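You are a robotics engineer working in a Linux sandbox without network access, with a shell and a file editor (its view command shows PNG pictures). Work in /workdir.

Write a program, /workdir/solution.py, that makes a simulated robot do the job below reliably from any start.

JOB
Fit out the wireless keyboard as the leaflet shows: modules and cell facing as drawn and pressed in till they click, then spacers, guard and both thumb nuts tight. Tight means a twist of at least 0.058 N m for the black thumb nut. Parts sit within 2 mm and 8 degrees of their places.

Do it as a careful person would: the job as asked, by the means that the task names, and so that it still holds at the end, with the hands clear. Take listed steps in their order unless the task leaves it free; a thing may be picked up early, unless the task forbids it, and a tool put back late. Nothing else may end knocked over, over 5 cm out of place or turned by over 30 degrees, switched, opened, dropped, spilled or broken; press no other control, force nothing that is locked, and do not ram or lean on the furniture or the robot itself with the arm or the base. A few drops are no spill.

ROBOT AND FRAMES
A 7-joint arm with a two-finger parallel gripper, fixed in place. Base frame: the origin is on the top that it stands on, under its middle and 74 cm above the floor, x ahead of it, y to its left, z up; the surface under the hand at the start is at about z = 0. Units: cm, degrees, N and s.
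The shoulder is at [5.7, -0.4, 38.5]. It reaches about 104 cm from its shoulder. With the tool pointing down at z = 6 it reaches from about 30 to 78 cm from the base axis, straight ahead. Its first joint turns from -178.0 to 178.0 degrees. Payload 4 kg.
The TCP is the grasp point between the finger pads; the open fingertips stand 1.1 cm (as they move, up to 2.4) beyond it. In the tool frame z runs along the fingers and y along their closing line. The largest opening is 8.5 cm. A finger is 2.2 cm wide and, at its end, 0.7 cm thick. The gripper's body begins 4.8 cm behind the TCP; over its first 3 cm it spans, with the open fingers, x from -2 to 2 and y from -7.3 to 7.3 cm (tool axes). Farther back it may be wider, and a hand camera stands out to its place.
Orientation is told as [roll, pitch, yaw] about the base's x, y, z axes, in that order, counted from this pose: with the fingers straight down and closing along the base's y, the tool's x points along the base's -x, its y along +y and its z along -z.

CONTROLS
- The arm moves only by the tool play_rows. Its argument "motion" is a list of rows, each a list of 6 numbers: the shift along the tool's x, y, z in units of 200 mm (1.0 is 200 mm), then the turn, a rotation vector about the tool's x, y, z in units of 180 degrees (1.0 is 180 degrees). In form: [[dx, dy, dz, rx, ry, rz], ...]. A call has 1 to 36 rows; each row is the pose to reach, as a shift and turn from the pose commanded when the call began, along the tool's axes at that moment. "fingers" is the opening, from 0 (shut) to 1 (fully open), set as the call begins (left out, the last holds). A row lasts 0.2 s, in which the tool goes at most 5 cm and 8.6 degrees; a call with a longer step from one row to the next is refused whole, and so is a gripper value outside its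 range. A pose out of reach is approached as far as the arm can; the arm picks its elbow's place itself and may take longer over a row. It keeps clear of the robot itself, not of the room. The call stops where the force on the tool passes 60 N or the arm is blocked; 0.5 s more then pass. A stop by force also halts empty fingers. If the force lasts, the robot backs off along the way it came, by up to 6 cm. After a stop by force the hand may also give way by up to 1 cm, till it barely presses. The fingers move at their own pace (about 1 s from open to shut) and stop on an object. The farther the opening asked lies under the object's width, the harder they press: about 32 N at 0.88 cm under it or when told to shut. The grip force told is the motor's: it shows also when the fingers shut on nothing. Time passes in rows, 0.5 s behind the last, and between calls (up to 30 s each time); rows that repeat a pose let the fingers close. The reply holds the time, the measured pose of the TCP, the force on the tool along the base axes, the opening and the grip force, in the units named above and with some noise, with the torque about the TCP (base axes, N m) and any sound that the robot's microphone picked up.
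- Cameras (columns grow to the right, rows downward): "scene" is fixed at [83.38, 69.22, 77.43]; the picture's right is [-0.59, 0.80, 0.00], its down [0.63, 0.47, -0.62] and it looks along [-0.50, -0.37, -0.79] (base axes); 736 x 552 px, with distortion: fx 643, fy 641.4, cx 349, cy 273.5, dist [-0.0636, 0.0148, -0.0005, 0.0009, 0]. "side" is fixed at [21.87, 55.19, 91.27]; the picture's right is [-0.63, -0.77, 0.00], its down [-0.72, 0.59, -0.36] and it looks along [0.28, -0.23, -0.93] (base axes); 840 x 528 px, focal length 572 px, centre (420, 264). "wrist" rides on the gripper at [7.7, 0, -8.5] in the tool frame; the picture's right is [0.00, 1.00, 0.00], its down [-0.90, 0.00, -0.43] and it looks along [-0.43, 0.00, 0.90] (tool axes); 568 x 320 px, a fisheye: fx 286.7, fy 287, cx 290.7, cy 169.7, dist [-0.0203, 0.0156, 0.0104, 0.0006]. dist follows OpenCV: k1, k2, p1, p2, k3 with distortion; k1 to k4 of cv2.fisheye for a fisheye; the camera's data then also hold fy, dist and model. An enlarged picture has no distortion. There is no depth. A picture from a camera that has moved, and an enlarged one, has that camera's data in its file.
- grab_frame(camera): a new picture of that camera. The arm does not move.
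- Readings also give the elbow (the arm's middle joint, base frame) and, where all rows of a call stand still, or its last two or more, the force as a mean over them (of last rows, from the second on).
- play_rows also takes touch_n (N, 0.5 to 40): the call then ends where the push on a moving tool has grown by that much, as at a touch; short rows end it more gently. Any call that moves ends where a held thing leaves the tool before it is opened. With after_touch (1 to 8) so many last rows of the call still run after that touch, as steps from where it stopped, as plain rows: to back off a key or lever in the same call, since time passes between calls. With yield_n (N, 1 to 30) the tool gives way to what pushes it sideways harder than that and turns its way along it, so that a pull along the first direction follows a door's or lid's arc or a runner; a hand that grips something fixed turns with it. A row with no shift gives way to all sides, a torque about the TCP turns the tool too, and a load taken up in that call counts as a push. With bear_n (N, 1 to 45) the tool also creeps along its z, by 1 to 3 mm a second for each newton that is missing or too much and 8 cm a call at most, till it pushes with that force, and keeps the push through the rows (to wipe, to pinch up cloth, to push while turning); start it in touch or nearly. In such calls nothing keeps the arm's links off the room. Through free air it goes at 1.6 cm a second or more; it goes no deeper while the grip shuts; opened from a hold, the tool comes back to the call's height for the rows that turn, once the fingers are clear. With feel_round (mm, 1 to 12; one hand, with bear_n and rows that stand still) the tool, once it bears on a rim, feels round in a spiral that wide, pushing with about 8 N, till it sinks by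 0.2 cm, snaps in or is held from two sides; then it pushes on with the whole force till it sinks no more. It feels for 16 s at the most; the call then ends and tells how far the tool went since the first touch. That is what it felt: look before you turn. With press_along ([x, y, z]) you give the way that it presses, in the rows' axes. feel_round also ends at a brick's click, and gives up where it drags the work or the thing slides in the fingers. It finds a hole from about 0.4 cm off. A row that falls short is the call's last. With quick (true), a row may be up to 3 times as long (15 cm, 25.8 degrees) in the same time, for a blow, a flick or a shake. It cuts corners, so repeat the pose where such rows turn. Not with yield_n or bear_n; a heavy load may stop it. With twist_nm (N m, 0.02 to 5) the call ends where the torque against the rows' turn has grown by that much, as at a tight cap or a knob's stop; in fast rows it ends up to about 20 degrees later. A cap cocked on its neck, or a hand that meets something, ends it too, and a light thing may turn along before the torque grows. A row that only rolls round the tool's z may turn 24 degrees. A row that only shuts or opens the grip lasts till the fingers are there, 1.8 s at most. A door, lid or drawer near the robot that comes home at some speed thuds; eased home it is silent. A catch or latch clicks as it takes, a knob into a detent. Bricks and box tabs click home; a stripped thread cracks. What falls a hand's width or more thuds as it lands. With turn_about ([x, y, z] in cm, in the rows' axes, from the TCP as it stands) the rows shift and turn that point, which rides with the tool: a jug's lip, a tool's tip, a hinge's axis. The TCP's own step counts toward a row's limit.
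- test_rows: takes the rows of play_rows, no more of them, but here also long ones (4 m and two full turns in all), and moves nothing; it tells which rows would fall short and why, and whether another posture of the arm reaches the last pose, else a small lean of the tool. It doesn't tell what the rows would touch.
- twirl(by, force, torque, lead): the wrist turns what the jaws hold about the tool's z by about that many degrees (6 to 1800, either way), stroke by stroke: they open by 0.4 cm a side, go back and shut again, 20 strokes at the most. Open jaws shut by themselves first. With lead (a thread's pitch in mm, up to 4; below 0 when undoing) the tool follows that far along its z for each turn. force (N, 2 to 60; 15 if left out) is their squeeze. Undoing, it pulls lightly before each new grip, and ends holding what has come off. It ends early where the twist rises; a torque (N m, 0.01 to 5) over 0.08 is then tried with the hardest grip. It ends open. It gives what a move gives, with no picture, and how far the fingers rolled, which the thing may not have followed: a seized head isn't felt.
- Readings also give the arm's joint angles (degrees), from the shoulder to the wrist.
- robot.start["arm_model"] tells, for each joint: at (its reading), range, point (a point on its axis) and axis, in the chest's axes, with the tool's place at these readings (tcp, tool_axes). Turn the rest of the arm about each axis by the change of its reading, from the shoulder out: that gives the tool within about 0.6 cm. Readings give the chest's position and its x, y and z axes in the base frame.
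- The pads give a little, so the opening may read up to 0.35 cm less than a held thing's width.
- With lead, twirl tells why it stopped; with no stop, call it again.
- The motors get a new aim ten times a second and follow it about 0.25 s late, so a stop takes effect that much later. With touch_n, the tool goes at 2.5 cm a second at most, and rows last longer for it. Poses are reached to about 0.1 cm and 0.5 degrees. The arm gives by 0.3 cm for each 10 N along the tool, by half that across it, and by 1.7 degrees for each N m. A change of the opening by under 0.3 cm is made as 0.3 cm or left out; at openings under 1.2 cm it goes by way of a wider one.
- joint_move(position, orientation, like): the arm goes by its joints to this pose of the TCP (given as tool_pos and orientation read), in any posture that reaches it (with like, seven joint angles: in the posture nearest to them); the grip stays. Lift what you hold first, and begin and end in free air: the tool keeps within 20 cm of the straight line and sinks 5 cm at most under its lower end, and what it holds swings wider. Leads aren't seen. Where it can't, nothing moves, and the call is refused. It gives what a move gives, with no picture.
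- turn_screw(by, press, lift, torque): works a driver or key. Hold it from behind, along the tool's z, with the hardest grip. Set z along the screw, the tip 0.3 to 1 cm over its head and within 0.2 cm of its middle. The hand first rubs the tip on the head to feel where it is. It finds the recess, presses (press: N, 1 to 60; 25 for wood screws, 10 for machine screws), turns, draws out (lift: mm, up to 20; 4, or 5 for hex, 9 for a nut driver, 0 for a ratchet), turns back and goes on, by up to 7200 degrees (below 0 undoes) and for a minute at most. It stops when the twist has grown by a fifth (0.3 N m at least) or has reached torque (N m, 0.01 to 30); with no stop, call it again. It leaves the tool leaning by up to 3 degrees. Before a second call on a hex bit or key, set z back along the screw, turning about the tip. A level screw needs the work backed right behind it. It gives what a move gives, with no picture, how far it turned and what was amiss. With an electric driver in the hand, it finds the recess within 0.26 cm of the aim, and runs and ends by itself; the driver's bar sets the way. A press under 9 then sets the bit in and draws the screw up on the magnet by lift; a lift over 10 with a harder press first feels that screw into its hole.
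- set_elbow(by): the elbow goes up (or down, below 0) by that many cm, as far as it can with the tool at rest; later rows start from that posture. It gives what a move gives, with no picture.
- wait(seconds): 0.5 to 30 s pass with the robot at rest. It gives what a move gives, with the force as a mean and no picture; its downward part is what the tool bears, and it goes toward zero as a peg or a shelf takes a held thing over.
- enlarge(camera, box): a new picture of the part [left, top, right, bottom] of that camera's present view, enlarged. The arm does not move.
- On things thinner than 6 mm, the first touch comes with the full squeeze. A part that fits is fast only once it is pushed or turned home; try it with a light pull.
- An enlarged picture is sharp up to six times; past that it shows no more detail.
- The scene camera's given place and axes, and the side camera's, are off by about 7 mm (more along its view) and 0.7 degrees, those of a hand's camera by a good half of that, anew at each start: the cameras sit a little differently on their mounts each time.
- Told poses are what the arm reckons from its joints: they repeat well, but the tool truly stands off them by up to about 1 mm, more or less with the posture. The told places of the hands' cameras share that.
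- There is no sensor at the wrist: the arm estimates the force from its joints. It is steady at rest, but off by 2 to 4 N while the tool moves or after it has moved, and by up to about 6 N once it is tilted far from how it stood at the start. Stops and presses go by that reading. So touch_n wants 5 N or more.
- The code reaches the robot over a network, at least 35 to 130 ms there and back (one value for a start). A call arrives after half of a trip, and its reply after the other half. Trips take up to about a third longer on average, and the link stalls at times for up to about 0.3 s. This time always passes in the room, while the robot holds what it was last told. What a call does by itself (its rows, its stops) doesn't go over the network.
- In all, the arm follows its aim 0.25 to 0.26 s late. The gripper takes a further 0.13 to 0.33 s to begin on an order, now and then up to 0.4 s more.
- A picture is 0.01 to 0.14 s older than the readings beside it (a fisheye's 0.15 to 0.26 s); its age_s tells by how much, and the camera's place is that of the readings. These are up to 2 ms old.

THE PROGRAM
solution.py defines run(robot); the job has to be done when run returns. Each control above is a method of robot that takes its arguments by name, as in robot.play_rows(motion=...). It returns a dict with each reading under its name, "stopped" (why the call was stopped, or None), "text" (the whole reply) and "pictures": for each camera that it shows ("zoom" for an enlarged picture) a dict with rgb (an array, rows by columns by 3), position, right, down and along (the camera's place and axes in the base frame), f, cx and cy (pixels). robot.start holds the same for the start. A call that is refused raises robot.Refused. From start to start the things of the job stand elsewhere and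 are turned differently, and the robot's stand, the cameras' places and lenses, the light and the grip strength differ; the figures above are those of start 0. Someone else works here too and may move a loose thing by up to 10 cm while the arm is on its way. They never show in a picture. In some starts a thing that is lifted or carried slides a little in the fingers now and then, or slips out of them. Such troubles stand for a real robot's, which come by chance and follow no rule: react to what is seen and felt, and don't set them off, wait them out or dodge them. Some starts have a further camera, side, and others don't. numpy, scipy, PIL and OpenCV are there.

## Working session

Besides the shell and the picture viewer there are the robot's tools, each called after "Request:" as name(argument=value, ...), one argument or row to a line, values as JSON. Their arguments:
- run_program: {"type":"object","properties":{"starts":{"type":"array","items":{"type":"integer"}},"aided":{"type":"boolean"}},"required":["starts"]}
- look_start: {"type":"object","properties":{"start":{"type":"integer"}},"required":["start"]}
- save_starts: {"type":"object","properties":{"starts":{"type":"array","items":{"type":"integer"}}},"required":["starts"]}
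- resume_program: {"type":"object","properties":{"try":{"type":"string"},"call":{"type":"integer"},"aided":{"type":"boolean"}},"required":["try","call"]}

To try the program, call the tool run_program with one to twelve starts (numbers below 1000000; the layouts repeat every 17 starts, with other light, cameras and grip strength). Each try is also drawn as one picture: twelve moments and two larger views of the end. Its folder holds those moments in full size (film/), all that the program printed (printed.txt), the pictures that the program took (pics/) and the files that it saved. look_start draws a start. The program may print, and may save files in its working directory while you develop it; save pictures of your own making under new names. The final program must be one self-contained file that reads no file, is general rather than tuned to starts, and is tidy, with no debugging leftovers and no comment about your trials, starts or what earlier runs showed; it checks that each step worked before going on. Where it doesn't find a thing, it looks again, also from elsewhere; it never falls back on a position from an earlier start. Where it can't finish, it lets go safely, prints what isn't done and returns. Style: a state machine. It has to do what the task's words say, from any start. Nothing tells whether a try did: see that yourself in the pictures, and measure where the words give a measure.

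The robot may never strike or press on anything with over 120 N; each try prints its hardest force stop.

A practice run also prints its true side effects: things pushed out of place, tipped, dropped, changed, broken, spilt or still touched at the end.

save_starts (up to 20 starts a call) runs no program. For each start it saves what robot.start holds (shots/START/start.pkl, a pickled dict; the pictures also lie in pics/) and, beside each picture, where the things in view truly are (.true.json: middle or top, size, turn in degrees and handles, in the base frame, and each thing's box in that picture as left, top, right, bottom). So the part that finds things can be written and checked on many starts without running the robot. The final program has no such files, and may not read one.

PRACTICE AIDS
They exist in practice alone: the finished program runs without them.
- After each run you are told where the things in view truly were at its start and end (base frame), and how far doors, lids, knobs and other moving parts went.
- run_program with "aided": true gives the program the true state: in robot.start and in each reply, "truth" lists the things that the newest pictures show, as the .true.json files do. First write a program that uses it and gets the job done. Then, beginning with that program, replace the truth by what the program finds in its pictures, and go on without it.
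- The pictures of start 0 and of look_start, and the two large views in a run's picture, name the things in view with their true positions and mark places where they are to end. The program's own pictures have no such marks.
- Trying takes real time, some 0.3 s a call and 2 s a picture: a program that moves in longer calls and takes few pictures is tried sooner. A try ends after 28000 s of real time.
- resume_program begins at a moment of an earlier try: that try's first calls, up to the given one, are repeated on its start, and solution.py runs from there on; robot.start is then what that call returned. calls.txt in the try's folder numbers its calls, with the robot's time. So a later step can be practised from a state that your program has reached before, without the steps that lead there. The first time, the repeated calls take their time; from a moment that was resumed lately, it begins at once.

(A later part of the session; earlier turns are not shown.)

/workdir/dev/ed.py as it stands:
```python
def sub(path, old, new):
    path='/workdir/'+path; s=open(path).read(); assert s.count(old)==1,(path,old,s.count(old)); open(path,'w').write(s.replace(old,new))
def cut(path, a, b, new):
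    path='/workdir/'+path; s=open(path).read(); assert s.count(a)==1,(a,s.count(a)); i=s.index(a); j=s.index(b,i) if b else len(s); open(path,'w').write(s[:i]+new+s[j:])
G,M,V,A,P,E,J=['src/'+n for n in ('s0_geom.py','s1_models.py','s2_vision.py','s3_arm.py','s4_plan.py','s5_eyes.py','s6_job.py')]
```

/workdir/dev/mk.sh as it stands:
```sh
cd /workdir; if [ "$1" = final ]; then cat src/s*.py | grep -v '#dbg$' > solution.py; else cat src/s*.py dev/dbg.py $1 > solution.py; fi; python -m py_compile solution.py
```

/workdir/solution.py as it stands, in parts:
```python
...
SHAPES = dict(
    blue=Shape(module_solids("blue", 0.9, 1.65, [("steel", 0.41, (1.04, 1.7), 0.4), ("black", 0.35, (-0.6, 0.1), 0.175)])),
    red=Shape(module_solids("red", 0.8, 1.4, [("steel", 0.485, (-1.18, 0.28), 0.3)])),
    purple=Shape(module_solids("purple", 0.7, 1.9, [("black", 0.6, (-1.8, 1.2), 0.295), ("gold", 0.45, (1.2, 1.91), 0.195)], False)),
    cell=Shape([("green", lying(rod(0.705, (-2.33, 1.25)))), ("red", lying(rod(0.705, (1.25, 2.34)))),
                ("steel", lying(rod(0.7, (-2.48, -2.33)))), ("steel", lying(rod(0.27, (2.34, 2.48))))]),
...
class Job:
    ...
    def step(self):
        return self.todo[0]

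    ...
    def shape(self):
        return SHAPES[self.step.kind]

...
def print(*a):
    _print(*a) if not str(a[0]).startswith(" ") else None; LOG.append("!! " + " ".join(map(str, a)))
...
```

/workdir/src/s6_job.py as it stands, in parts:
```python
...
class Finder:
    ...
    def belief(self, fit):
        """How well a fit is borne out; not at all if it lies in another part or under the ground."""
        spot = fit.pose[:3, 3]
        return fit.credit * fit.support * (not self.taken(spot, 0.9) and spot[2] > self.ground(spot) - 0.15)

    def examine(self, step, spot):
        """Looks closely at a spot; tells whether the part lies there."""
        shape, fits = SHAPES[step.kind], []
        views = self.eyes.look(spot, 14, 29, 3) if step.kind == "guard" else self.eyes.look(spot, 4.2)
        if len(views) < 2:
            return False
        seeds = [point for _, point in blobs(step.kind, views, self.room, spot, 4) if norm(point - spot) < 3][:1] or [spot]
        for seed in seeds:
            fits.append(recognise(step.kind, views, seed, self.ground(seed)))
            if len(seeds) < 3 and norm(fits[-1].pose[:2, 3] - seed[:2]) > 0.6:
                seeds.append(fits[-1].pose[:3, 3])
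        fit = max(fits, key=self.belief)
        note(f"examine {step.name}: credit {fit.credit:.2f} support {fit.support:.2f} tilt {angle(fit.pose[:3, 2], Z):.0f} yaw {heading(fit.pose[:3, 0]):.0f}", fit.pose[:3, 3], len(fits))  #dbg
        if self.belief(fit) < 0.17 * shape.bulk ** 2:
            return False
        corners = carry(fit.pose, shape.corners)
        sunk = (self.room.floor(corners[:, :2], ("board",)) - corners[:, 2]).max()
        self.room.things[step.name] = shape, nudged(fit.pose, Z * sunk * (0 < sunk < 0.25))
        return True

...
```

```bash
cd /workdir && cat src/s4_plan.py; cat dev/dbg.py
```

```text
# ---------------------------------------------------------------- moving about

class Room:
    """What stands where, for keeping clear of it."""

    def __init__(self):
        self.things = {"stand": (STAND, np.eye(4))}

    def distances(self, points, skip=(), within=8.0):
        """How far each point is from the nearest thing, up to within."""
        least = np.full(len(points), within)
        for name, (shape, T) in self.things.items():
            if name not in skip:
                local = carry(inverse(T), points)
                near = ((local > shape.low - within) & (local < shape.high + within)).all(1)
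                if near.any():
                    least[near] = np.minimum(least[near], shape.distance(local[near]))
        return least

    def clearance(self, points, skip=(), within=8.0):
        return min(points[:, 2].min(), self.distances(points, skip, within).min())

    def floor(self, spots, names):
        """The height of the table, or of the top of one of these things, at each spot."""
        eye = np.r_[spots.mean(0), 3000]
        rays = unit(np.c_[spots, np.zeros(len(spots))] - eye)
        depths = [shape.cast(carry(inverse(T), eye), rays @ T[:3, :3])[1] for name, (shape, T) in self.things.items() if name in names]
        return np.maximum(0, eye[2] + np.min(depths, 0) * rays[:, 2])

    def paints_met(self, eye, rays):
        paints, nearest = np.full(len(rays), "", "U8"), np.full(len(rays), np.inf)
        for shape, T in self.things.values():
            solid, depth = shape.cast(carry(inverse(T), eye), rays @ T[:3, :3])
            paints, nearest = np.where(depth < nearest, shape.paints[solid], paints), np.minimum(depth, nearest)
        return paints

    def in_sight(self, eye, points):
        """Whether neither the leaflet nor the robot's stand hides the points."""
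        rays = unit(points - eye)
        return all((shape.cast(carry(inverse(T), eye), rays @ T[:3, :3])[1] > norm(points - eye) - 1).all()
                   for name, (shape, T) in self.things.items() if name in ("leaflet", "stand"))


class Pilot:
    """Takes the hand from one free pose to another."""

    def __init__(self, arm, kinematics, room):
        self.arm, self.kinematics, self.room = arm, kinematics, room
        self.load, self.hub = np.zeros((0, 3)), None

    def hand(self):
        fingers = [skin(*spans, 1.5) for spans in finger_boxes(self.arm.opening)]
        return np.vstack([HAND_BODY, self.load] + fingers)

    def posture(self, T, near=None):
        """The best joint angles for the pose that keep the arm off the room, or None."""
        def cost(q):
            travel = 0 if near is None else 0.15 * np.abs(q - near).max()
            return abs(q[2]) + 0.5 * abs(q[4]) + 2 * max(0, 25 - abs(q[5])) + 2 * max(0, 20 - self.kinematics.slack(q)) + travel

        for q in sorted(self.kinematics.postures(T), key=cost):
            if self.kinematics.slack(q) > 6 and self.room.clearance(self.kinematics.links(q)[1], ("stand",)) > 6:
                return q
        return None

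    def approach(self, T, height, near=None):
        """Joint angles for the pose that much above T, such that the hand can go straight down to T; or None."""
        low = self.posture(T, near)
        high = None if low is None else self.kinematics.nearest(nudged(T, Z * height), low)
        return high if high is not None and np.abs(high - low).max() < 25 and self.kinematics.slack(high) > 6 else None

    def margins(self, q, hand):
        """How far the hand and the arm's links are from the room in this posture."""
        T, links = self.kinematics.links(q)
        return np.array([self.room.clearance(carry(T, hand), within=3.0), self.room.clearance(links, ("stand",))])

    def passable(self, a, b, hand, margins):
        """Whether the joints may run evenly from a to b."""
        shares = np.linspace(0, 1, int(np.abs(b - a)[:6].max() / 2 + abs(b - a)[6] / 8) + 3)[1:]
        return all((self.margins(a + (b - a) * share, hand) >= margins).all() for share in np.r_[shares[::4], shares])

    def legs(self, a, b):
        """The stops on the even run from a to b, so close together that the tool never swings out far between them."""
        places = np.array([self.kinematics.forward(q)[0][:3, 3] for q in np.linspace(a, b, 9)])
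        if places[:, 2].min() > places[[0, -1], 2].min() - 4 and norm(places - np.linspace(places[0], places[-1], 9)).max() < 18:
            return [b]
        return self.legs(a, (a + b) / 2) + self.legs((a + b) / 2, b)

    def raised(self, q, height):
        """As a list, the posture that much higher, drawn in toward the shoulder if need be."""
        T = self.kinematics.forward(q)[0]
        inward = unit((self.kinematics.shoulder - T[:3, 3]) * [1, 1, 0])
        options = (self.kinematics.nearest(nudged(T, Z * height + inward * pull), q) for pull in (0, 3, 7) if height)
        return list(itertools.islice((option for option in options if option is not None), 1))

    def routes(self, a, b):
        """Lists of postures by which to get from a to b, the plainest first."""
        yield []
        ends = [([], [])]
        for height in (4, 9, 16, 24):
            leave, arrive = self.raised(a, height), self.raised(b, height)
            ends.append((leave, arrive))
            yield from (arrive, leave, leave + arrive)
        dice = np.random.default_rng(0)
        for k in range(200 if self.hub is not None else 0):
            middle = self.hub + dice.normal(size=7) * min(k / 3, 20)
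            wrist = slice(6 if k % 2 == 0 else 4, 7)
            middle[wrist] = (a + (b - a) * dice.uniform())[wrist]
            if self.kinematics.slack(middle) > 3:
                yield ends[dice.integers(5)][0] + [middle] + ends[dice.integers(5)][1]

    def gets_to(self, T, q):
        """Goes to the pose, in the posture q, by the plainest free route; tells whether there was one that the robot took."""
        hand = self.hand()
        least = np.minimum(self.margins(self.arm.joints, hand), self.margins(q, hand))
        margins = np.minimum([2.0, 5.5], least - [0.1 + 0.25 * abs(least[0]), 0.5])
        runs = (list(zip([self.arm.joints] + route, route + [q])) for route in self.routes(self.arm.joints, q))
        for route in itertools.islice((route for route in runs if all(self.passable(a, b, hand, margins) for a, b in route)), 3):
            stops = [stop for a, b in route for stop in self.legs(a, b)][:-1]
            if all(self.arm.swing(self.kinematics.forward(stop)[0], stop) for stop in stops) and self.arm.swing(T, q):
                return True
        return False

    def travel(self, T, q=None):
        q = self.posture(T, self.arm.joints) if q is None else q
        if q is None or not self.gets_to(T, q):
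            raise Setback("there is no free way to a pose")

    def gates(self, a, b):
        """The points beside the keyboard by which to go from a to b, so that nothing is carried over the keys."""
        kit = self.room.things["keyboard"][1]
        sides = [np.sign(x) * (abs(x) > 11.5) for x in carry(inverse(kit), [a, b])[:, 0]]
        return [carry(kit, [14 * side, ROW + 1.5, 0]) for side in sides if side and sides[0] != sides[1]]

    def follows(self, path):
        """Whether the arm gets through the poses from its present posture, with its links clear of the room."""
        def clearance(q):
            return self.room.clearance(self.kinematics.links(q)[1], ("stand",))

        q, margin = self.arm.joints, min(6.0, clearance(self.arm.joints) - 0.3)
        for T in path:
            q = self.kinematics.nearest(T, q)
            if q is None or clearance(q) < margin:
                return False
        return self.arm.reaches(path[:-2:len(path) // 33 + 1] + path[-2:])

    def way(self, T, depth):
        """Poses along which a held part can be carried to T, from where it can go down by depth; or None."""
        here, hand = self.arm.pose, self.hand()
        margin = min(1.5, 0.7 * min(self.room.clearance(carry(end, hand)) for end in (here, T)))
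        tilt = turn_of(righting(T[2, :3], here[2, :3]))
        yaw = turn_of(T[:3, :3] @ turn(-tilt) @ here[:3, :3].T)[2]
        points = self.gates(here[:3, 3], T[:3, 3]) + [T[:3, 3]]
        swivel = wrap(heading(T[:3, 3] - self.kinematics.shoulder) - heading(here[:3, 3] - self.kinematics.shoulder))
        sense = np.sign(self.kinematics.forward(self.arm.joints)[2][6, 2])
        for spin in sorted((yaw, yaw - 360 * np.sign(yaw)), key=lambda spin: max(150, abs(self.arm.joints[6] + sense * (spin - swivel)))):
            tests = 0
            for lift, rise_first, slow_turn in itertools.product((0, 1.5, 4, 8, 14), (0, 1), (0, 1)):
                top = max(here[2, 3], T[2, 3]) + lift
                stops = [here[:3, 3]] + [np.r_[point[:2], top] for point in [here[:3, 3]] * rise_first + points] + [T[:3, 3]]
                shares = np.r_[np.zeros(1 + rise_first), np.linspace(1 / len(points) if slow_turn else 1, 1, len(points)), 1]
                path = []
                for a, b, before, after in zip(stops, stops[1:], shares, shares[1:]):
                    count = int(np.ceil(max(norm(b - a) / 2, (after - before) * (abs(spin) + norm(tilt)) / 7)))
                    path += [pose(point, turn(Z * spin * share) @ here[:3, :3] @ turn(tilt * share)) for point, share in
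                             zip(np.linspace(a, b, count + 1)[1:], np.linspace(before, after, count + 1)[1:])]
                if tests < 3 and all(self.room.clearance(carry(S, hand), within=2.0) > margin for S in path):
                    tests += 1
                    if self.follows(path + [T, nudged(T, -Z * depth)]):
                        return path + [T]
        return None


# ---------------------------------------------------------------- choosing grips

Pinch = collections.namedtuple("Pinch", "axes width line seats")
Grasp = collections.namedtuple("Grasp", "grip width opening posture work cost")
HOVER = 3.5
LEAN_BACK, LEAN_FORWARD = 61, 46
POOR_GRIP, ROUGH_WORK = 2.5, 9


def pinches(kind):
    """The ways to close on a part: axes with y along the closing line, and the line on the part that the pads meet."""
    if kind in SOCKETS:
        half_x, half_y = SHAPES[kind].solids[0].max(0)[:2]
        return [Pinch(turn(Z * 90), 2 * half_x, np.linspace(-X, X, 40) * half_y, True),
                Pinch(np.eye(3), 2 * half_y, np.linspace(-X, X, 40) * half_x, False)]
    if kind == "cell":
        return [Pinch(turn(Y * roll) @ turn(Z * 90), 1.4, np.linspace(-X, X, 40) * 2.4, True) for roll in range(0, 360, 10)] \
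            + [Pinch(turn(Y * roll), 4.96, np.linspace(-X, X, 10) * 0.25, False) for roll in (0, 180)]
    if kind == "guard":
        across = {roll: turn(X * roll) @ [0, 2.7, 0] for roll in range(-30, 31, 5)}
        return [Pinch(turn(X * (roll + flip)), 2 * y + abs(z) / 9, np.linspace(-X, X, 100) * 9.7 - Z * (abs(z) + 0.08), roll == 0)
                for roll, (_, y, z) in across.items() for flip in (0, 180)]
    width, ends = (1.2, (-1.0, 1.0)) if kind == "spacer" else (1.6, (-0.28, 0.34))
    return [Pinch(turn(Z * spin), width, np.linspace(*ends, 20)[:, None] * Z, True) for spin in range(0, 180, 15)]


def layings(kind, closing):
    """The ways to lay a part down from a grip: its direction that then points up, and how much work is left."""
    if kind == "cell":
        tilts = {tilt: 1 + 3 * abs(np.sin(np.radians(tilt))) * (abs(closing[1]) < 0.9) for tilt in range(0, 360, 30)}
        up = np.cross(closing, Y + 1e-3 * X)
    elif abs(closing[2]) > 0.8:
        tilts, up = dict.fromkeys(range(0, 360, 30), 7), X - closing * closing[0]
    else:
        tilts, up = dict(spacer={0: 1, 180: 1, 90: 4, -90: 4}, nut={0: 1, 90: 4, -90: 4, 180: 7},
                         guard={0: 1, 180: 1}).get(kind, {0: 1, 180: 6}), Z - closing * closing[2]
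    if kind in SOCKETS and abs(closing[0]) > 0.7:
        # Stood on one end and leaning toward its pins, a module drops onto them.
        tilts.update({side * tilt: 1.3 + tilt / 60 for tilt in range(31, 78, 5) for side in (-1, 1)})
    return [(turn(closing * tilt) @ unit(up), work) for tilt, work in tilts.items()]


def strain(R, up):
    """The cost of the hand's lean, steep where its body or its camera nears the table; infinite beyond that."""
    share = angle(R[:, 2], -up) / (LEAN_BACK if R[:, 0] @ up > 0 else LEAN_FORWARD)
    return 0.3 * share ** 2 + 0.2 * share ** 8 if share < 1.1 else np.inf


def lowest(tips, up, width):
    """How far up the lowest corner of the open fingers lies, if their tips stand there once shut; all in the hand's axes."""
    drawn_back = min(0.1, tip_depth(width) - tip_depth(width + 0.6))
    return (tips - Z * drawn_back) @ up - PAD_WIDTH / 2 * abs(up[0]) - (width / 2 + 0.5 + PAD_THICKNESS) * abs(up[1])


def likes(kind, any_spin=False):
    """The turns that leave a part as it was."""
    if kind == "cell":
        return [turn(Y * roll) for roll in range(360)]
    spins, flips = dict(spacer=(3 if any_spin else 60, 180), nut=(3 if any_spin else 15, 360), guard=(180, 180)).get(kind, (360, 360))
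    return [turn(Z * spin) @ turn(X * flip) for spin in range(0, 360, spins) for flip in range(0, 360, flips)]


def squared(kind, T):
    """For a round part, the same pose with its x axis level."""
    if kind not in ("cell", "spacer", "nut"):
        return T
    axis = Y if kind == "cell" else Z
    across = np.cross(T[:3, :3] @ axis, Z)
    return T if norm(across) < 0.08 else pose(T[:3, 3], righting(T[:3, 0], across * (np.sign(across @ T[:3, 0]) or 1)) @ T[:3, :3])


def at_rest(kind, T, work):
    """Where a part that is let go in the pose T comes to lie, on a floor at the height 0."""
    corners = carry(T, SHAPES[kind].corners)
    pivot = corners[corners[:, 2] < corners[:, 2].min() + 0.05].mean(0)
    R = righting(T[:3, 2] * np.sign(T[2, 2])) if kind in (*SOCKETS, "guard") and work < 3 else np.eye(3)
    T = pose(pivot - R @ pivot, R) @ T
    return nudged(T, -Z * carry(T, SHAPES[kind].corners)[:, 2].min())


class Planner:
    """Chooses how to take a part: so that it can go straight to its seat, or else be laid down better."""

    def __init__(self, pilot, room):
        self.pilot, self.room = pilot, room

    def options(self, kind, T, pinch, R, floor):
        """For one attitude R of the hand to the part: (cost, where the fingertips stand, the width, the work then left)."""
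        world = T[:3, :3] @ R
        tips = box(ladder(2.61, 0.2) * SHAPES[kind].bulk, [0], ladder(1.81, 0.05))
        line = pinch.line @ pinch.axes.T @ R
        inside = np.minimum(PAD_WIDTH / 2 - np.abs(line[:, 0] - tips[:, :1]), tips[:, 2:] - line[:, 2])
        met = inside > 0.04
        bite, length = inside.max(1), met.mean(1) * norm(line[-1] - line[0])
        off_centre = norm(met @ line / np.maximum(met.sum(1), 1)[:, None])
        cost = 3 * np.exp(-np.maximum(bite, 0) / 0.08) + 0.1 / (length + 0.02) + 0.12 * off_centre + 0.04 * norm(tips) \
            + strain(world, Z) + 0.8 * abs(world[2, 1])
        cost[T[2, 3] + lowest(tips, world[2], pinch.width) < floor + 0.07] = np.inf
        found = []
        if pinch.seats and (pinch.axes[:, 2] @ R[:, 2] < -0.999 or kind == "spacer" and R[2, 2] > 0.999):
            offsets, depths = SEATING_GRIPS[kind]
            found += [(0.3 * abs(x - offsets[0]) + 0.5 * abs(z - depths[0]) + 0.6 * norm(world[2, :2]), np.array([x, 0, z]), pinch.width, 0)
                      for x in offsets for z in depths if T[2, 3] + lowest(np.array([x, 0, z]), world[2], pinch.width) > floor + 0.07]
        for up, work in layings(kind, R[:, 1]):
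            if strain(R, up) < 0.51:
                fall = np.maximum(0, (SHAPES[kind].corners @ up).min() + 0.08 - lowest(tips, up @ R, pinch.width))
                total = np.where(fall < 0.6, cost + work + 1.5 * fall + 1.3 * strain(R, up), np.inf).reshape(27, -1)
                best = total.argmin(1) + np.arange(27) * total.shape[1]
                found += [(total.flat[k], tips[k], pinch.width, work) for k in np.r_[best, best - 6] if total.flat[k] < work + 4]
        return found

    def neat_grips(self, kind, T, floor):
        """The grips that lie flat on the part's sides: the hand's axes in the part's frame, each with its options."""
        for pinch in pinches(kind):
            closing, up = pinch.axes[:, 1], T[2, :3]
            axes = pinch.axes if pinch.seats or abs(closing @ up) > 0.2 else righting(closing, closing - up * (closing @ up)) @ pinch.axes
            for side, lean in itertools.product((0, 180), range(-180, 180, 5)):
                R = axes @ turn(Y * lean) @ hand_axes(side)
                if strain(R, up) < np.inf and abs(R[:, 1] @ up) < 0.6:
                    yield R, self.options(kind, T, pinch, R, floor)

    def rough_grips(self, kind, T, floor):
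        """Grips from any side. The part may turn in the jaws, so they only serve to move it into the open."""
        level_axis = T[:3, np.abs(T[2, :2]).argmin()]
        for azimuth, pitch, roll in itertools.product(range(0, 360, 15), (0, -20, 20, 40), (0, -12, 12, -25, 25)):
            world = hand_axes(heading(level_axis) + azimuth, pitch, roll)
            R, options = T[:3, :3].T @ world, []
            dots = SHAPES[kind].dots @ R
            for x in ladder(0.8 + 0.8 * (kind == "cell"), 0.4):
                between = dots[np.abs(dots[:, 0] - x) < PAD_WIDTH / 2 - 0.05]
                low, high = between[:, 1].min(), between[:, 1].max()
                contacts = between[between[:, 1] < low + 0.03], between[between[:, 1] > high - 0.03]
                skew = norm((contacts[0].mean(0) - contacts[1].mean(0))[::2]) / (high - low)
                cost = ROUGH_WORK + 0.6 * skew + 0.4 * abs(x) + strain(world, Z) + 0.8 * abs(world[2, 1])
                deepest = max(np.percentile(contact[:, 2], 25) for contact in contacts)
                options += [(cost + 3 * np.exp(-bite / 0.12), np.array([x, (low + high) / 2, deepest + bite]), high - low, ROUGH_WORK)
                            for bite in (0.6, 0.4, 0.28, 0.2, 0.14, 0.08) if 0.6 < high - low < FULL_OPENING - 1.2]
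            yield R, [option for option in options if T[2, 3] + lowest(option[1], world[2], option[2]) > floor + 0.07]

    def cheapest(self, name, kind, T, grips, shunned=(), margin=0.08):
        """The cheapest of the grips that the room and the arm allow; those like the shunned ones cost more."""
        true, T, found = T, squared(kind, T), []
        for k, (R, options) in enumerate(grips(kind, T, self.room.floor(T[None, :2, 3], ("board",))[0])):
            world = T[:3, :3] @ R
            penalty = sum(0.6 for old in shunned if norm(turn_of(world @ old[:3, :3].T)) < 20)
            penalty += norm(turn_of(world @ self.pilot.arm.pose[:3, :3].T)) / 4000
            found += [(cost + penalty, k, R, *rest) for cost, *rest in options]
        best, postures = None, {}
        for cost, k, R, tips, width, work in sorted(found, key=lambda option: option[0]):
            if best and cost >= best.cost:
                break
            if postures.get(k, True) is None:
                continue
            hand = T @ pose(R @ (tips - Z * tip_depth(width)), R)
            body = self.room.clearance(carry(hand, HAND_BODY), (name,), 2.0)
            if body < -1.0:
                postures[k] = None
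            for play, extra in ((1.1, 0), (0.6, 0.15)) * int(body > 0.9):
                fingers = carry(hand, finger_points(round(width + play, 1)))
                free = self.room.distances(fingers, (name, "board"), 0.6).min()
                total = cost + extra + 1.2 * (0.6 - free) ** 2
                if (not best or total < best.cost) and free > margin and self.room.clearance(fingers, (name,), 0.6) > min(margin, 0.04) \
                        and self.room.clearance(fingers + Z * HOVER / 2, (name,), 0.6) > margin \
                        and all(SHAPES[kind].distance(carry(inverse(true), fingers + Z * rise)).min() > 0 for rise in (0, 0.5, 1, 2)):
                    if k not in postures:
                        postures[k] = self.pilot.approach(hand, HOVER, self.pilot.arm.joints)
                    if postures[k] is not None:
                        best = Grasp(inverse(true) @ hand, width, width + play, postures[k], work, total)
        return best

    def choose(self, name, kind, T, shunned):
        """A neat grasp if there is a sound one; else a rough one, or one for which the fingers have to squeeze by."""
        grasps = []
        for margin, grips in itertools.product((0.08, -0.1), [self.neat_grips] + [self.rough_grips] * (kind != "guard")):
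            grasp = self.cheapest(name, kind, T, grips, shunned, margin)
            if grasp and grasp.cost - grasp.work < POOR_GRIP:
                return grasp
            grasps += [grasp] if grasp else []
        return min(grasps, key=lambda grasp: grasp.cost - grasp.work, default=None)

    def seatings(self, step, seat, held, width):
        """The held part's poses on its seat that leave room for the hand to set it down, the handiest first."""
        name, kind, ways = step.name, step.kind, []
        for like in likes(kind) if kind != "nut" or norm(held[:2, 3]) < 0.15 else ():
            T = seat @ pose(R=like) @ inverse(held)
            lean = angle(T[:3, 2], -Z)
            if lean < (4 if kind == "nut" else 8):
                ways.append((lean + norm(gap(self.pilot.arm.pose, T)[3:]) / 200, T))
        fingers = finger_points(round(width + 0.7, 2))
        return [T @ held for _, T in sorted(ways, key=lambda way: way[0]) if self.room.clearance(carry(T, HAND_BODY), (name,), 2.0) > 0.9
                and self.room.clearance(carry(T, fingers) + Z * step.landing, (name,), 0.6) > 0]

    def free_spots(self, name, need):
        """Places on the board with that much room round them, near the hand and within easy reach."""
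        local = box(np.arange(-27, 27.1, 0.5), np.arange(-8, 9.1, 0.5), [BOARD_TOP + 0.5])
        spots = carry(self.room.things["board"][1], local)
        free = np.minimum(self.room.distances(spots, ("board", name), 5.0), (BOARD.high[:2] - np.abs(local[:, :2])).min(1))
        out = norm((spots - self.pilot.kinematics.shoulder)[:, :2])
        merit = np.minimum(free, need) - 0.02 * norm(spots - self.pilot.arm.pose[:3, 3]) - 0.2 * np.maximum(0, np.abs(out - 49) - 16)
        return spots[distinct(spots[:, None] / 13, merit, 10)] - Z * 0.5

    def berths(self, name, kind, rest, room):
        """The frames to which the pose rest may be moved: on the rails for the guard, else on free places of the board."""
        board, centred = self.room.things["board"][1], pose(-rest[:3, 3] * [1, 1, 0])
        if kind == "guard":
            return [[board @ pose([0, RAILS, RAIL_TOP], turn(Z * (azimuth - heading(rest[:3, 0])))) @ centred for azimuth in (0, 180)]]
        return [[pose(spot, turn(Z * azimuth)) @ centred for azimuth in range(0, 360, 30)]
                for spot in self.free_spots(name, SHAPES[kind].radius + room)]

    def settings(self, name, kind, held, width):
        """The ways to set the held part on a free place: the work then left, the hand's pose, and where the part comes to lie."""
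        hand, corners, fingers = self.pilot.arm.pose, carry(held, SHAPES[kind].corners), finger_points(round(width + 0.7, 2))
        ways = []
        for up, work in layings(kind, held[1, :3]):
            up = held[:3, :3] @ up
            fall = max(0.05, (corners @ up).min() + 0.08 - (fingers @ up).min())
            cost = work + 1.5 * fall + 0.5 * strain(np.eye(3), up)
            if cost < np.inf and fall < 0.9:
                ways.append((cost, work, pose(Z * (fall - (corners @ up).min()), righting(up))))
        for _, work, tilted in sorted(ways, key=lambda way: way[0]):
            rest = at_rest(kind, tilted @ held, work)
            for frames in self.berths(name, kind, rest, 1.0 if work == 1 else 2.0):
                for frame in sorted(frames, key=lambda frame: norm(gap(hand, frame @ tilted)[3:])):
                    T = frame @ tilted
                    if self.room.clearance(carry(T, HAND_BODY), (name,), 2.0) > 0.9 and self.room.distances(
                            carry(T, np.vstack([fingers, corners])), ("board", name), 1.0).min() > (0.05 if kind == "guard" else 0.5):
                        if self.pilot.posture(T) is not None:
                            yield work, T, frame @ rest

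    def laying(self, name, kind, held, width):
        """A setting after which the part is easily taken again: the way to above it, the hand's pose, and the part's."""
        settings = self.settings(name, kind, held, width)
        for _ in range(8):
            rated = []
            for work, T, rest in itertools.islice(settings, 12):
                after = self.cheapest(name, kind, rest, self.neat_grips)
                rated.append((after.cost if after else 20, T, rest))
                if rated[-1][0] < 0.4:
                    break
            for cost, T, rest in sorted(rated, key=lambda entry: entry[0])[:4]:
                way = cost < (0.8 if work < 3 else work) and self.pilot.way(nudged(T, Z * HOVER), HOVER)
                if way:
                    note(f"lay work {work:.1f} then {cost:.2f} lean {angle(T[:3, 2], -Z):.0f}", carry(inverse(self.room.things["board"][1]), rest[:3, 3]), len(rated))  #dbg
                    return way, T, rest
        for _, T, rest in itertools.islice(self.settings(name, kind, held, width), 0, 400, 5):
            way = self.pilot.way(nudged(T, Z * HOVER), HOVER)
            if way:
                return way, T, rest
        raise Setback("there is no free place to lay the part down")

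import pickle, time
np.set_printoptions(precision=2, suppress=True, linewidth=200)
LOG = []
def note(*items):
    LOG.append("   " + " ".join(str(np.round(i, 2) if isinstance(i, (np.ndarray, float)) else i) for i in items))
KEPT, CALLS = [], [0]
NAMED = dict(SHAPES, OBSTACLE=OBSTACLE, LEAFLET=LEAFLET, ZONE=LEAFLET_ZONE, STAND=STAND, SURROUNDINGS=SURROUNDINGS, BOARD=BOARD, FIXTURES=FIXTURES, KEYBOARD=KEYBOARD)
PLAIN = lambda job: {k: v for k, v in vars(job).items() if k not in ("arm", "room", "pilot", "eyes", "planner", "finder", "cameras", "todo", "first")}
def keep(job, state):
    TRACE.append(f"== [{len(KEPT)}] {state.__name__}")
    note(f"== [{len(KEPT)}] call {CALLS[0]} {state.__name__} {job.todo[0].name if job.todo else ''} t={job.arm.reply['t']:.0f}")
    KEPT.append(pickle.dumps(dict(call=CALLS[0], state=state.__name__, todo=len(job.todo), plain=PLAIN(job), hub=job.pilot.hub, clicks=job.arm.clicks, reply={k: v for k, v in job.arm.reply.items() if k != "pictures"},
        eyes=(job.eyes.corrections, job.eyes.white, job.eyes.mount), things={n: ([k for k, v in NAMED.items() if v is s][0], T) for n, (s, T) in job.room.things.items()})))
_print = print
def print(*a):
    _print(*a) if not str(a[0]).startswith(" ") else None; LOG.append("!! " + " ".join(map(str, a)))
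SHOTS, TRACE = [], []
class Counting:
    def __init__(self, robot, start):
        self.robot, self.start, self.Refused = robot, start, robot.Refused
    def __getattr__(self, name):
        def call(**kw):
            r = getattr(self.robot, name)(**kw)
            CALLS[0] += 1
            if "tool_pos" in r and name != "enlarge":
                last = np.array(kw["motion"][-1]) * [20, 20, 20, 180, 180, 180] if "motion" in kw else ""
                TRACE.append(f"{CALLS[0]} t={r['t']:.1f} {name} {len(kw.get('motion', ''))} {last} { {k: (round(v, 2) if isinstance(v, float) else v) for k, v in kw.items() if k not in ('motion', 'like', 'position', 'orientation')} } -> {r['tool_pos']} {r['orientation']} F{r['force']} M{r['ft_torque']} o={r['opening']} {r['stopped'] or ''} {[l for l in r['text'].split(chr(10)) if 'heard' in l] or ''}")
            if name == "enlarge":
                p = dict(r["pictures"]["zoom"]); p["rgb"] = cv2.imencode(".jpg", p["rgb"], [1, 98])[1]
                SHOTS.append(dict(call=CALLS[0], pic=p, tool=JOB[0].arm.pose, opening=JOB[0].arm.opening, truth=r.get("truth"), cam=kw["camera"])); note(f"(pic {len(SHOTS) - 1})")
            return r
        return call
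JOB = [None]
RESUME = None
def run(robot):
    start = robot.start
    if RESUME:
        start = pickle.loads(RESUME[0]); S = pickle.loads(RESUME[1])
        for c in start["pictures"].values(): c["rgb"] = np.zeros(c["rgb"], np.uint8)
    JOB[0] = job = Job(Counting(robot, start))
    if RESUME:
        vars(job).update(S["plain"]); job.todo = STEPS[len(STEPS) - S["todo"]:]; job.pilot.hub = S["hub"]; job.arm.note(S["reply"]); job.arm.clicks = S["clicks"]; job.arm.still = False
        job.eyes.corrections, job.eyes.white, job.eyes.mount = S["eyes"]; job.room.things.update({n: (NAMED[k], T) for n, (k, T) in S["things"].items()})
        job.furnish(job.kit) if "surroundings" not in job.room.things else 0; job.room.things["keyboard"] = KEYBOARD, S["things"]["keyboard"][1]
        job.hold(job.held, job.width); job.first = getattr(job, S["state"]); CALLS[0] = S["call"]
        if len(RESUME) > 2: job.todo = job.todo[:RESUME[2]]
    try:
        job.run()
    finally:
        slim = dict(start, pictures={k: dict(v, rgb=v["rgb"].shape) for k, v in start["pictures"].items()})
        pickle.dump((pickle.dumps(slim), KEPT), open("states.pkl", "wb")); pickle.dump(SHOTS, open("shots.pkl", "wb"))
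        open("trace.txt", "w").write("\n".join(TRACE) + "\n")
        open("log.txt", "w").write("\n".join(LOG).replace("\n   (pic", " (pic") + "\n")
```

```bash
cd /workdir && python - <<'EOF'
exec(open('/workdir/dev/ed.py').read())
sub(J,'if self.belief(fit) < 0.17 * shape.bulk ** 2:','if self.belief(fit) < (4.5 if step.kind == "guard" else 0.17):')
EOF
sh dev/mk.sh && python -c "
import solution as s
print({k:round(v.bulk,2) for k,v in s.SHAPES.items()})" && grep -c "examine guard" runs/049_*/log.txt | head -20; grep -h "examine guard" runs/049_*/log.txt | head -30
```

```text
{'blue': 1.0, 'red': 1.0, 'purple': 1.0, 'cell': 1.0, 'spacer': 1.0, 'nut': 1.0, 'guard': np.float64(4.02)}
runs/049_start114/log.txt:1
runs/049_start115/log.txt:1
runs/049_start116/log.txt:1
runs/049_start117/log.txt:1
runs/049_start118/log.txt:1
runs/049_start119/log.txt:1
runs/049_start120/log.txt:1
runs/049_start121/log.txt:1
runs/049_start122/log.txt:1
runs/049_start123/log.txt:1
runs/049_start124/log.txt:1
runs/049_start125/log.txt:1
   examine guard: credit 30.34 support 0.87 tilt 0 yaw 45 [49.24 14.23  1.84] 1 (pic 13) (pic 14) (pic 15) (pic 16)
   examine guard: credit 32.88 support 0.93 tilt 180 yaw -135 [38.69 10.83  1.87] 1 (pic 13) (pic 14) (pic 15) (pic 16)
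   examine guard: credit 33.70 support 0.90 tilt 0 yaw -0 [45.03 24.76  1.87] 1 (pic 13) (pic 14) (pic 15) (pic 16)
   examine guard: credit 30.12 support 0.87 tilt 180 yaw 90 [29.71 45.02  1.88] 1 (pic 13) (pic 14) (pic 15) (pic 16)
   examine guard: credit 32.78 support 0.92 tilt 180 yaw 45 [42.12 21.48  1.93] 1 (pic 13) (pic 14) (pic 15) (pic 16)
   examine guard: credit 35.91 support 0.94 tilt 0 yaw -0 [45.05 24.77  1.82] 1 (pic 13) (pic 14) (pic 15) (pic 16)
   examine guard: credit 35.32 support 0.94 tilt 0 yaw 180 [45.02 24.67  1.86] 1 (pic 13) (pic 14) (pic 15) (pic 16)
   examine guard: credit 32.50 support 0.90 tilt 180 yaw 45 [49.34 14.38  1.89] 1 (pic 13) (pic 14) (pic 15) (pic 16)
   examine guard: credit 34.96 support 0.93 tilt 180 yaw 180 [45.01 24.72  1.88] 1 (pic 13) (pic 14) (pic 15) (pic 16)
   examine guard: credit 30.99 support 0.88 tilt 180 yaw -135 [49.31 14.34  1.86] 1 (pic 13) (pic 14) (pic 15) (pic 16)
   examine guard: credit 30.62 support 0.84 tilt 180 yaw 45 [49.27 14.34  1.84] 1 (pic 13) (pic 14) (pic 15) (pic 16)
   examine guard: credit 29.19 support 0.81 tilt 180 yaw 90 [29.7  40.05  1.88] 1 (pic 13) (pic 14) (pic 15) (pic 16)
```

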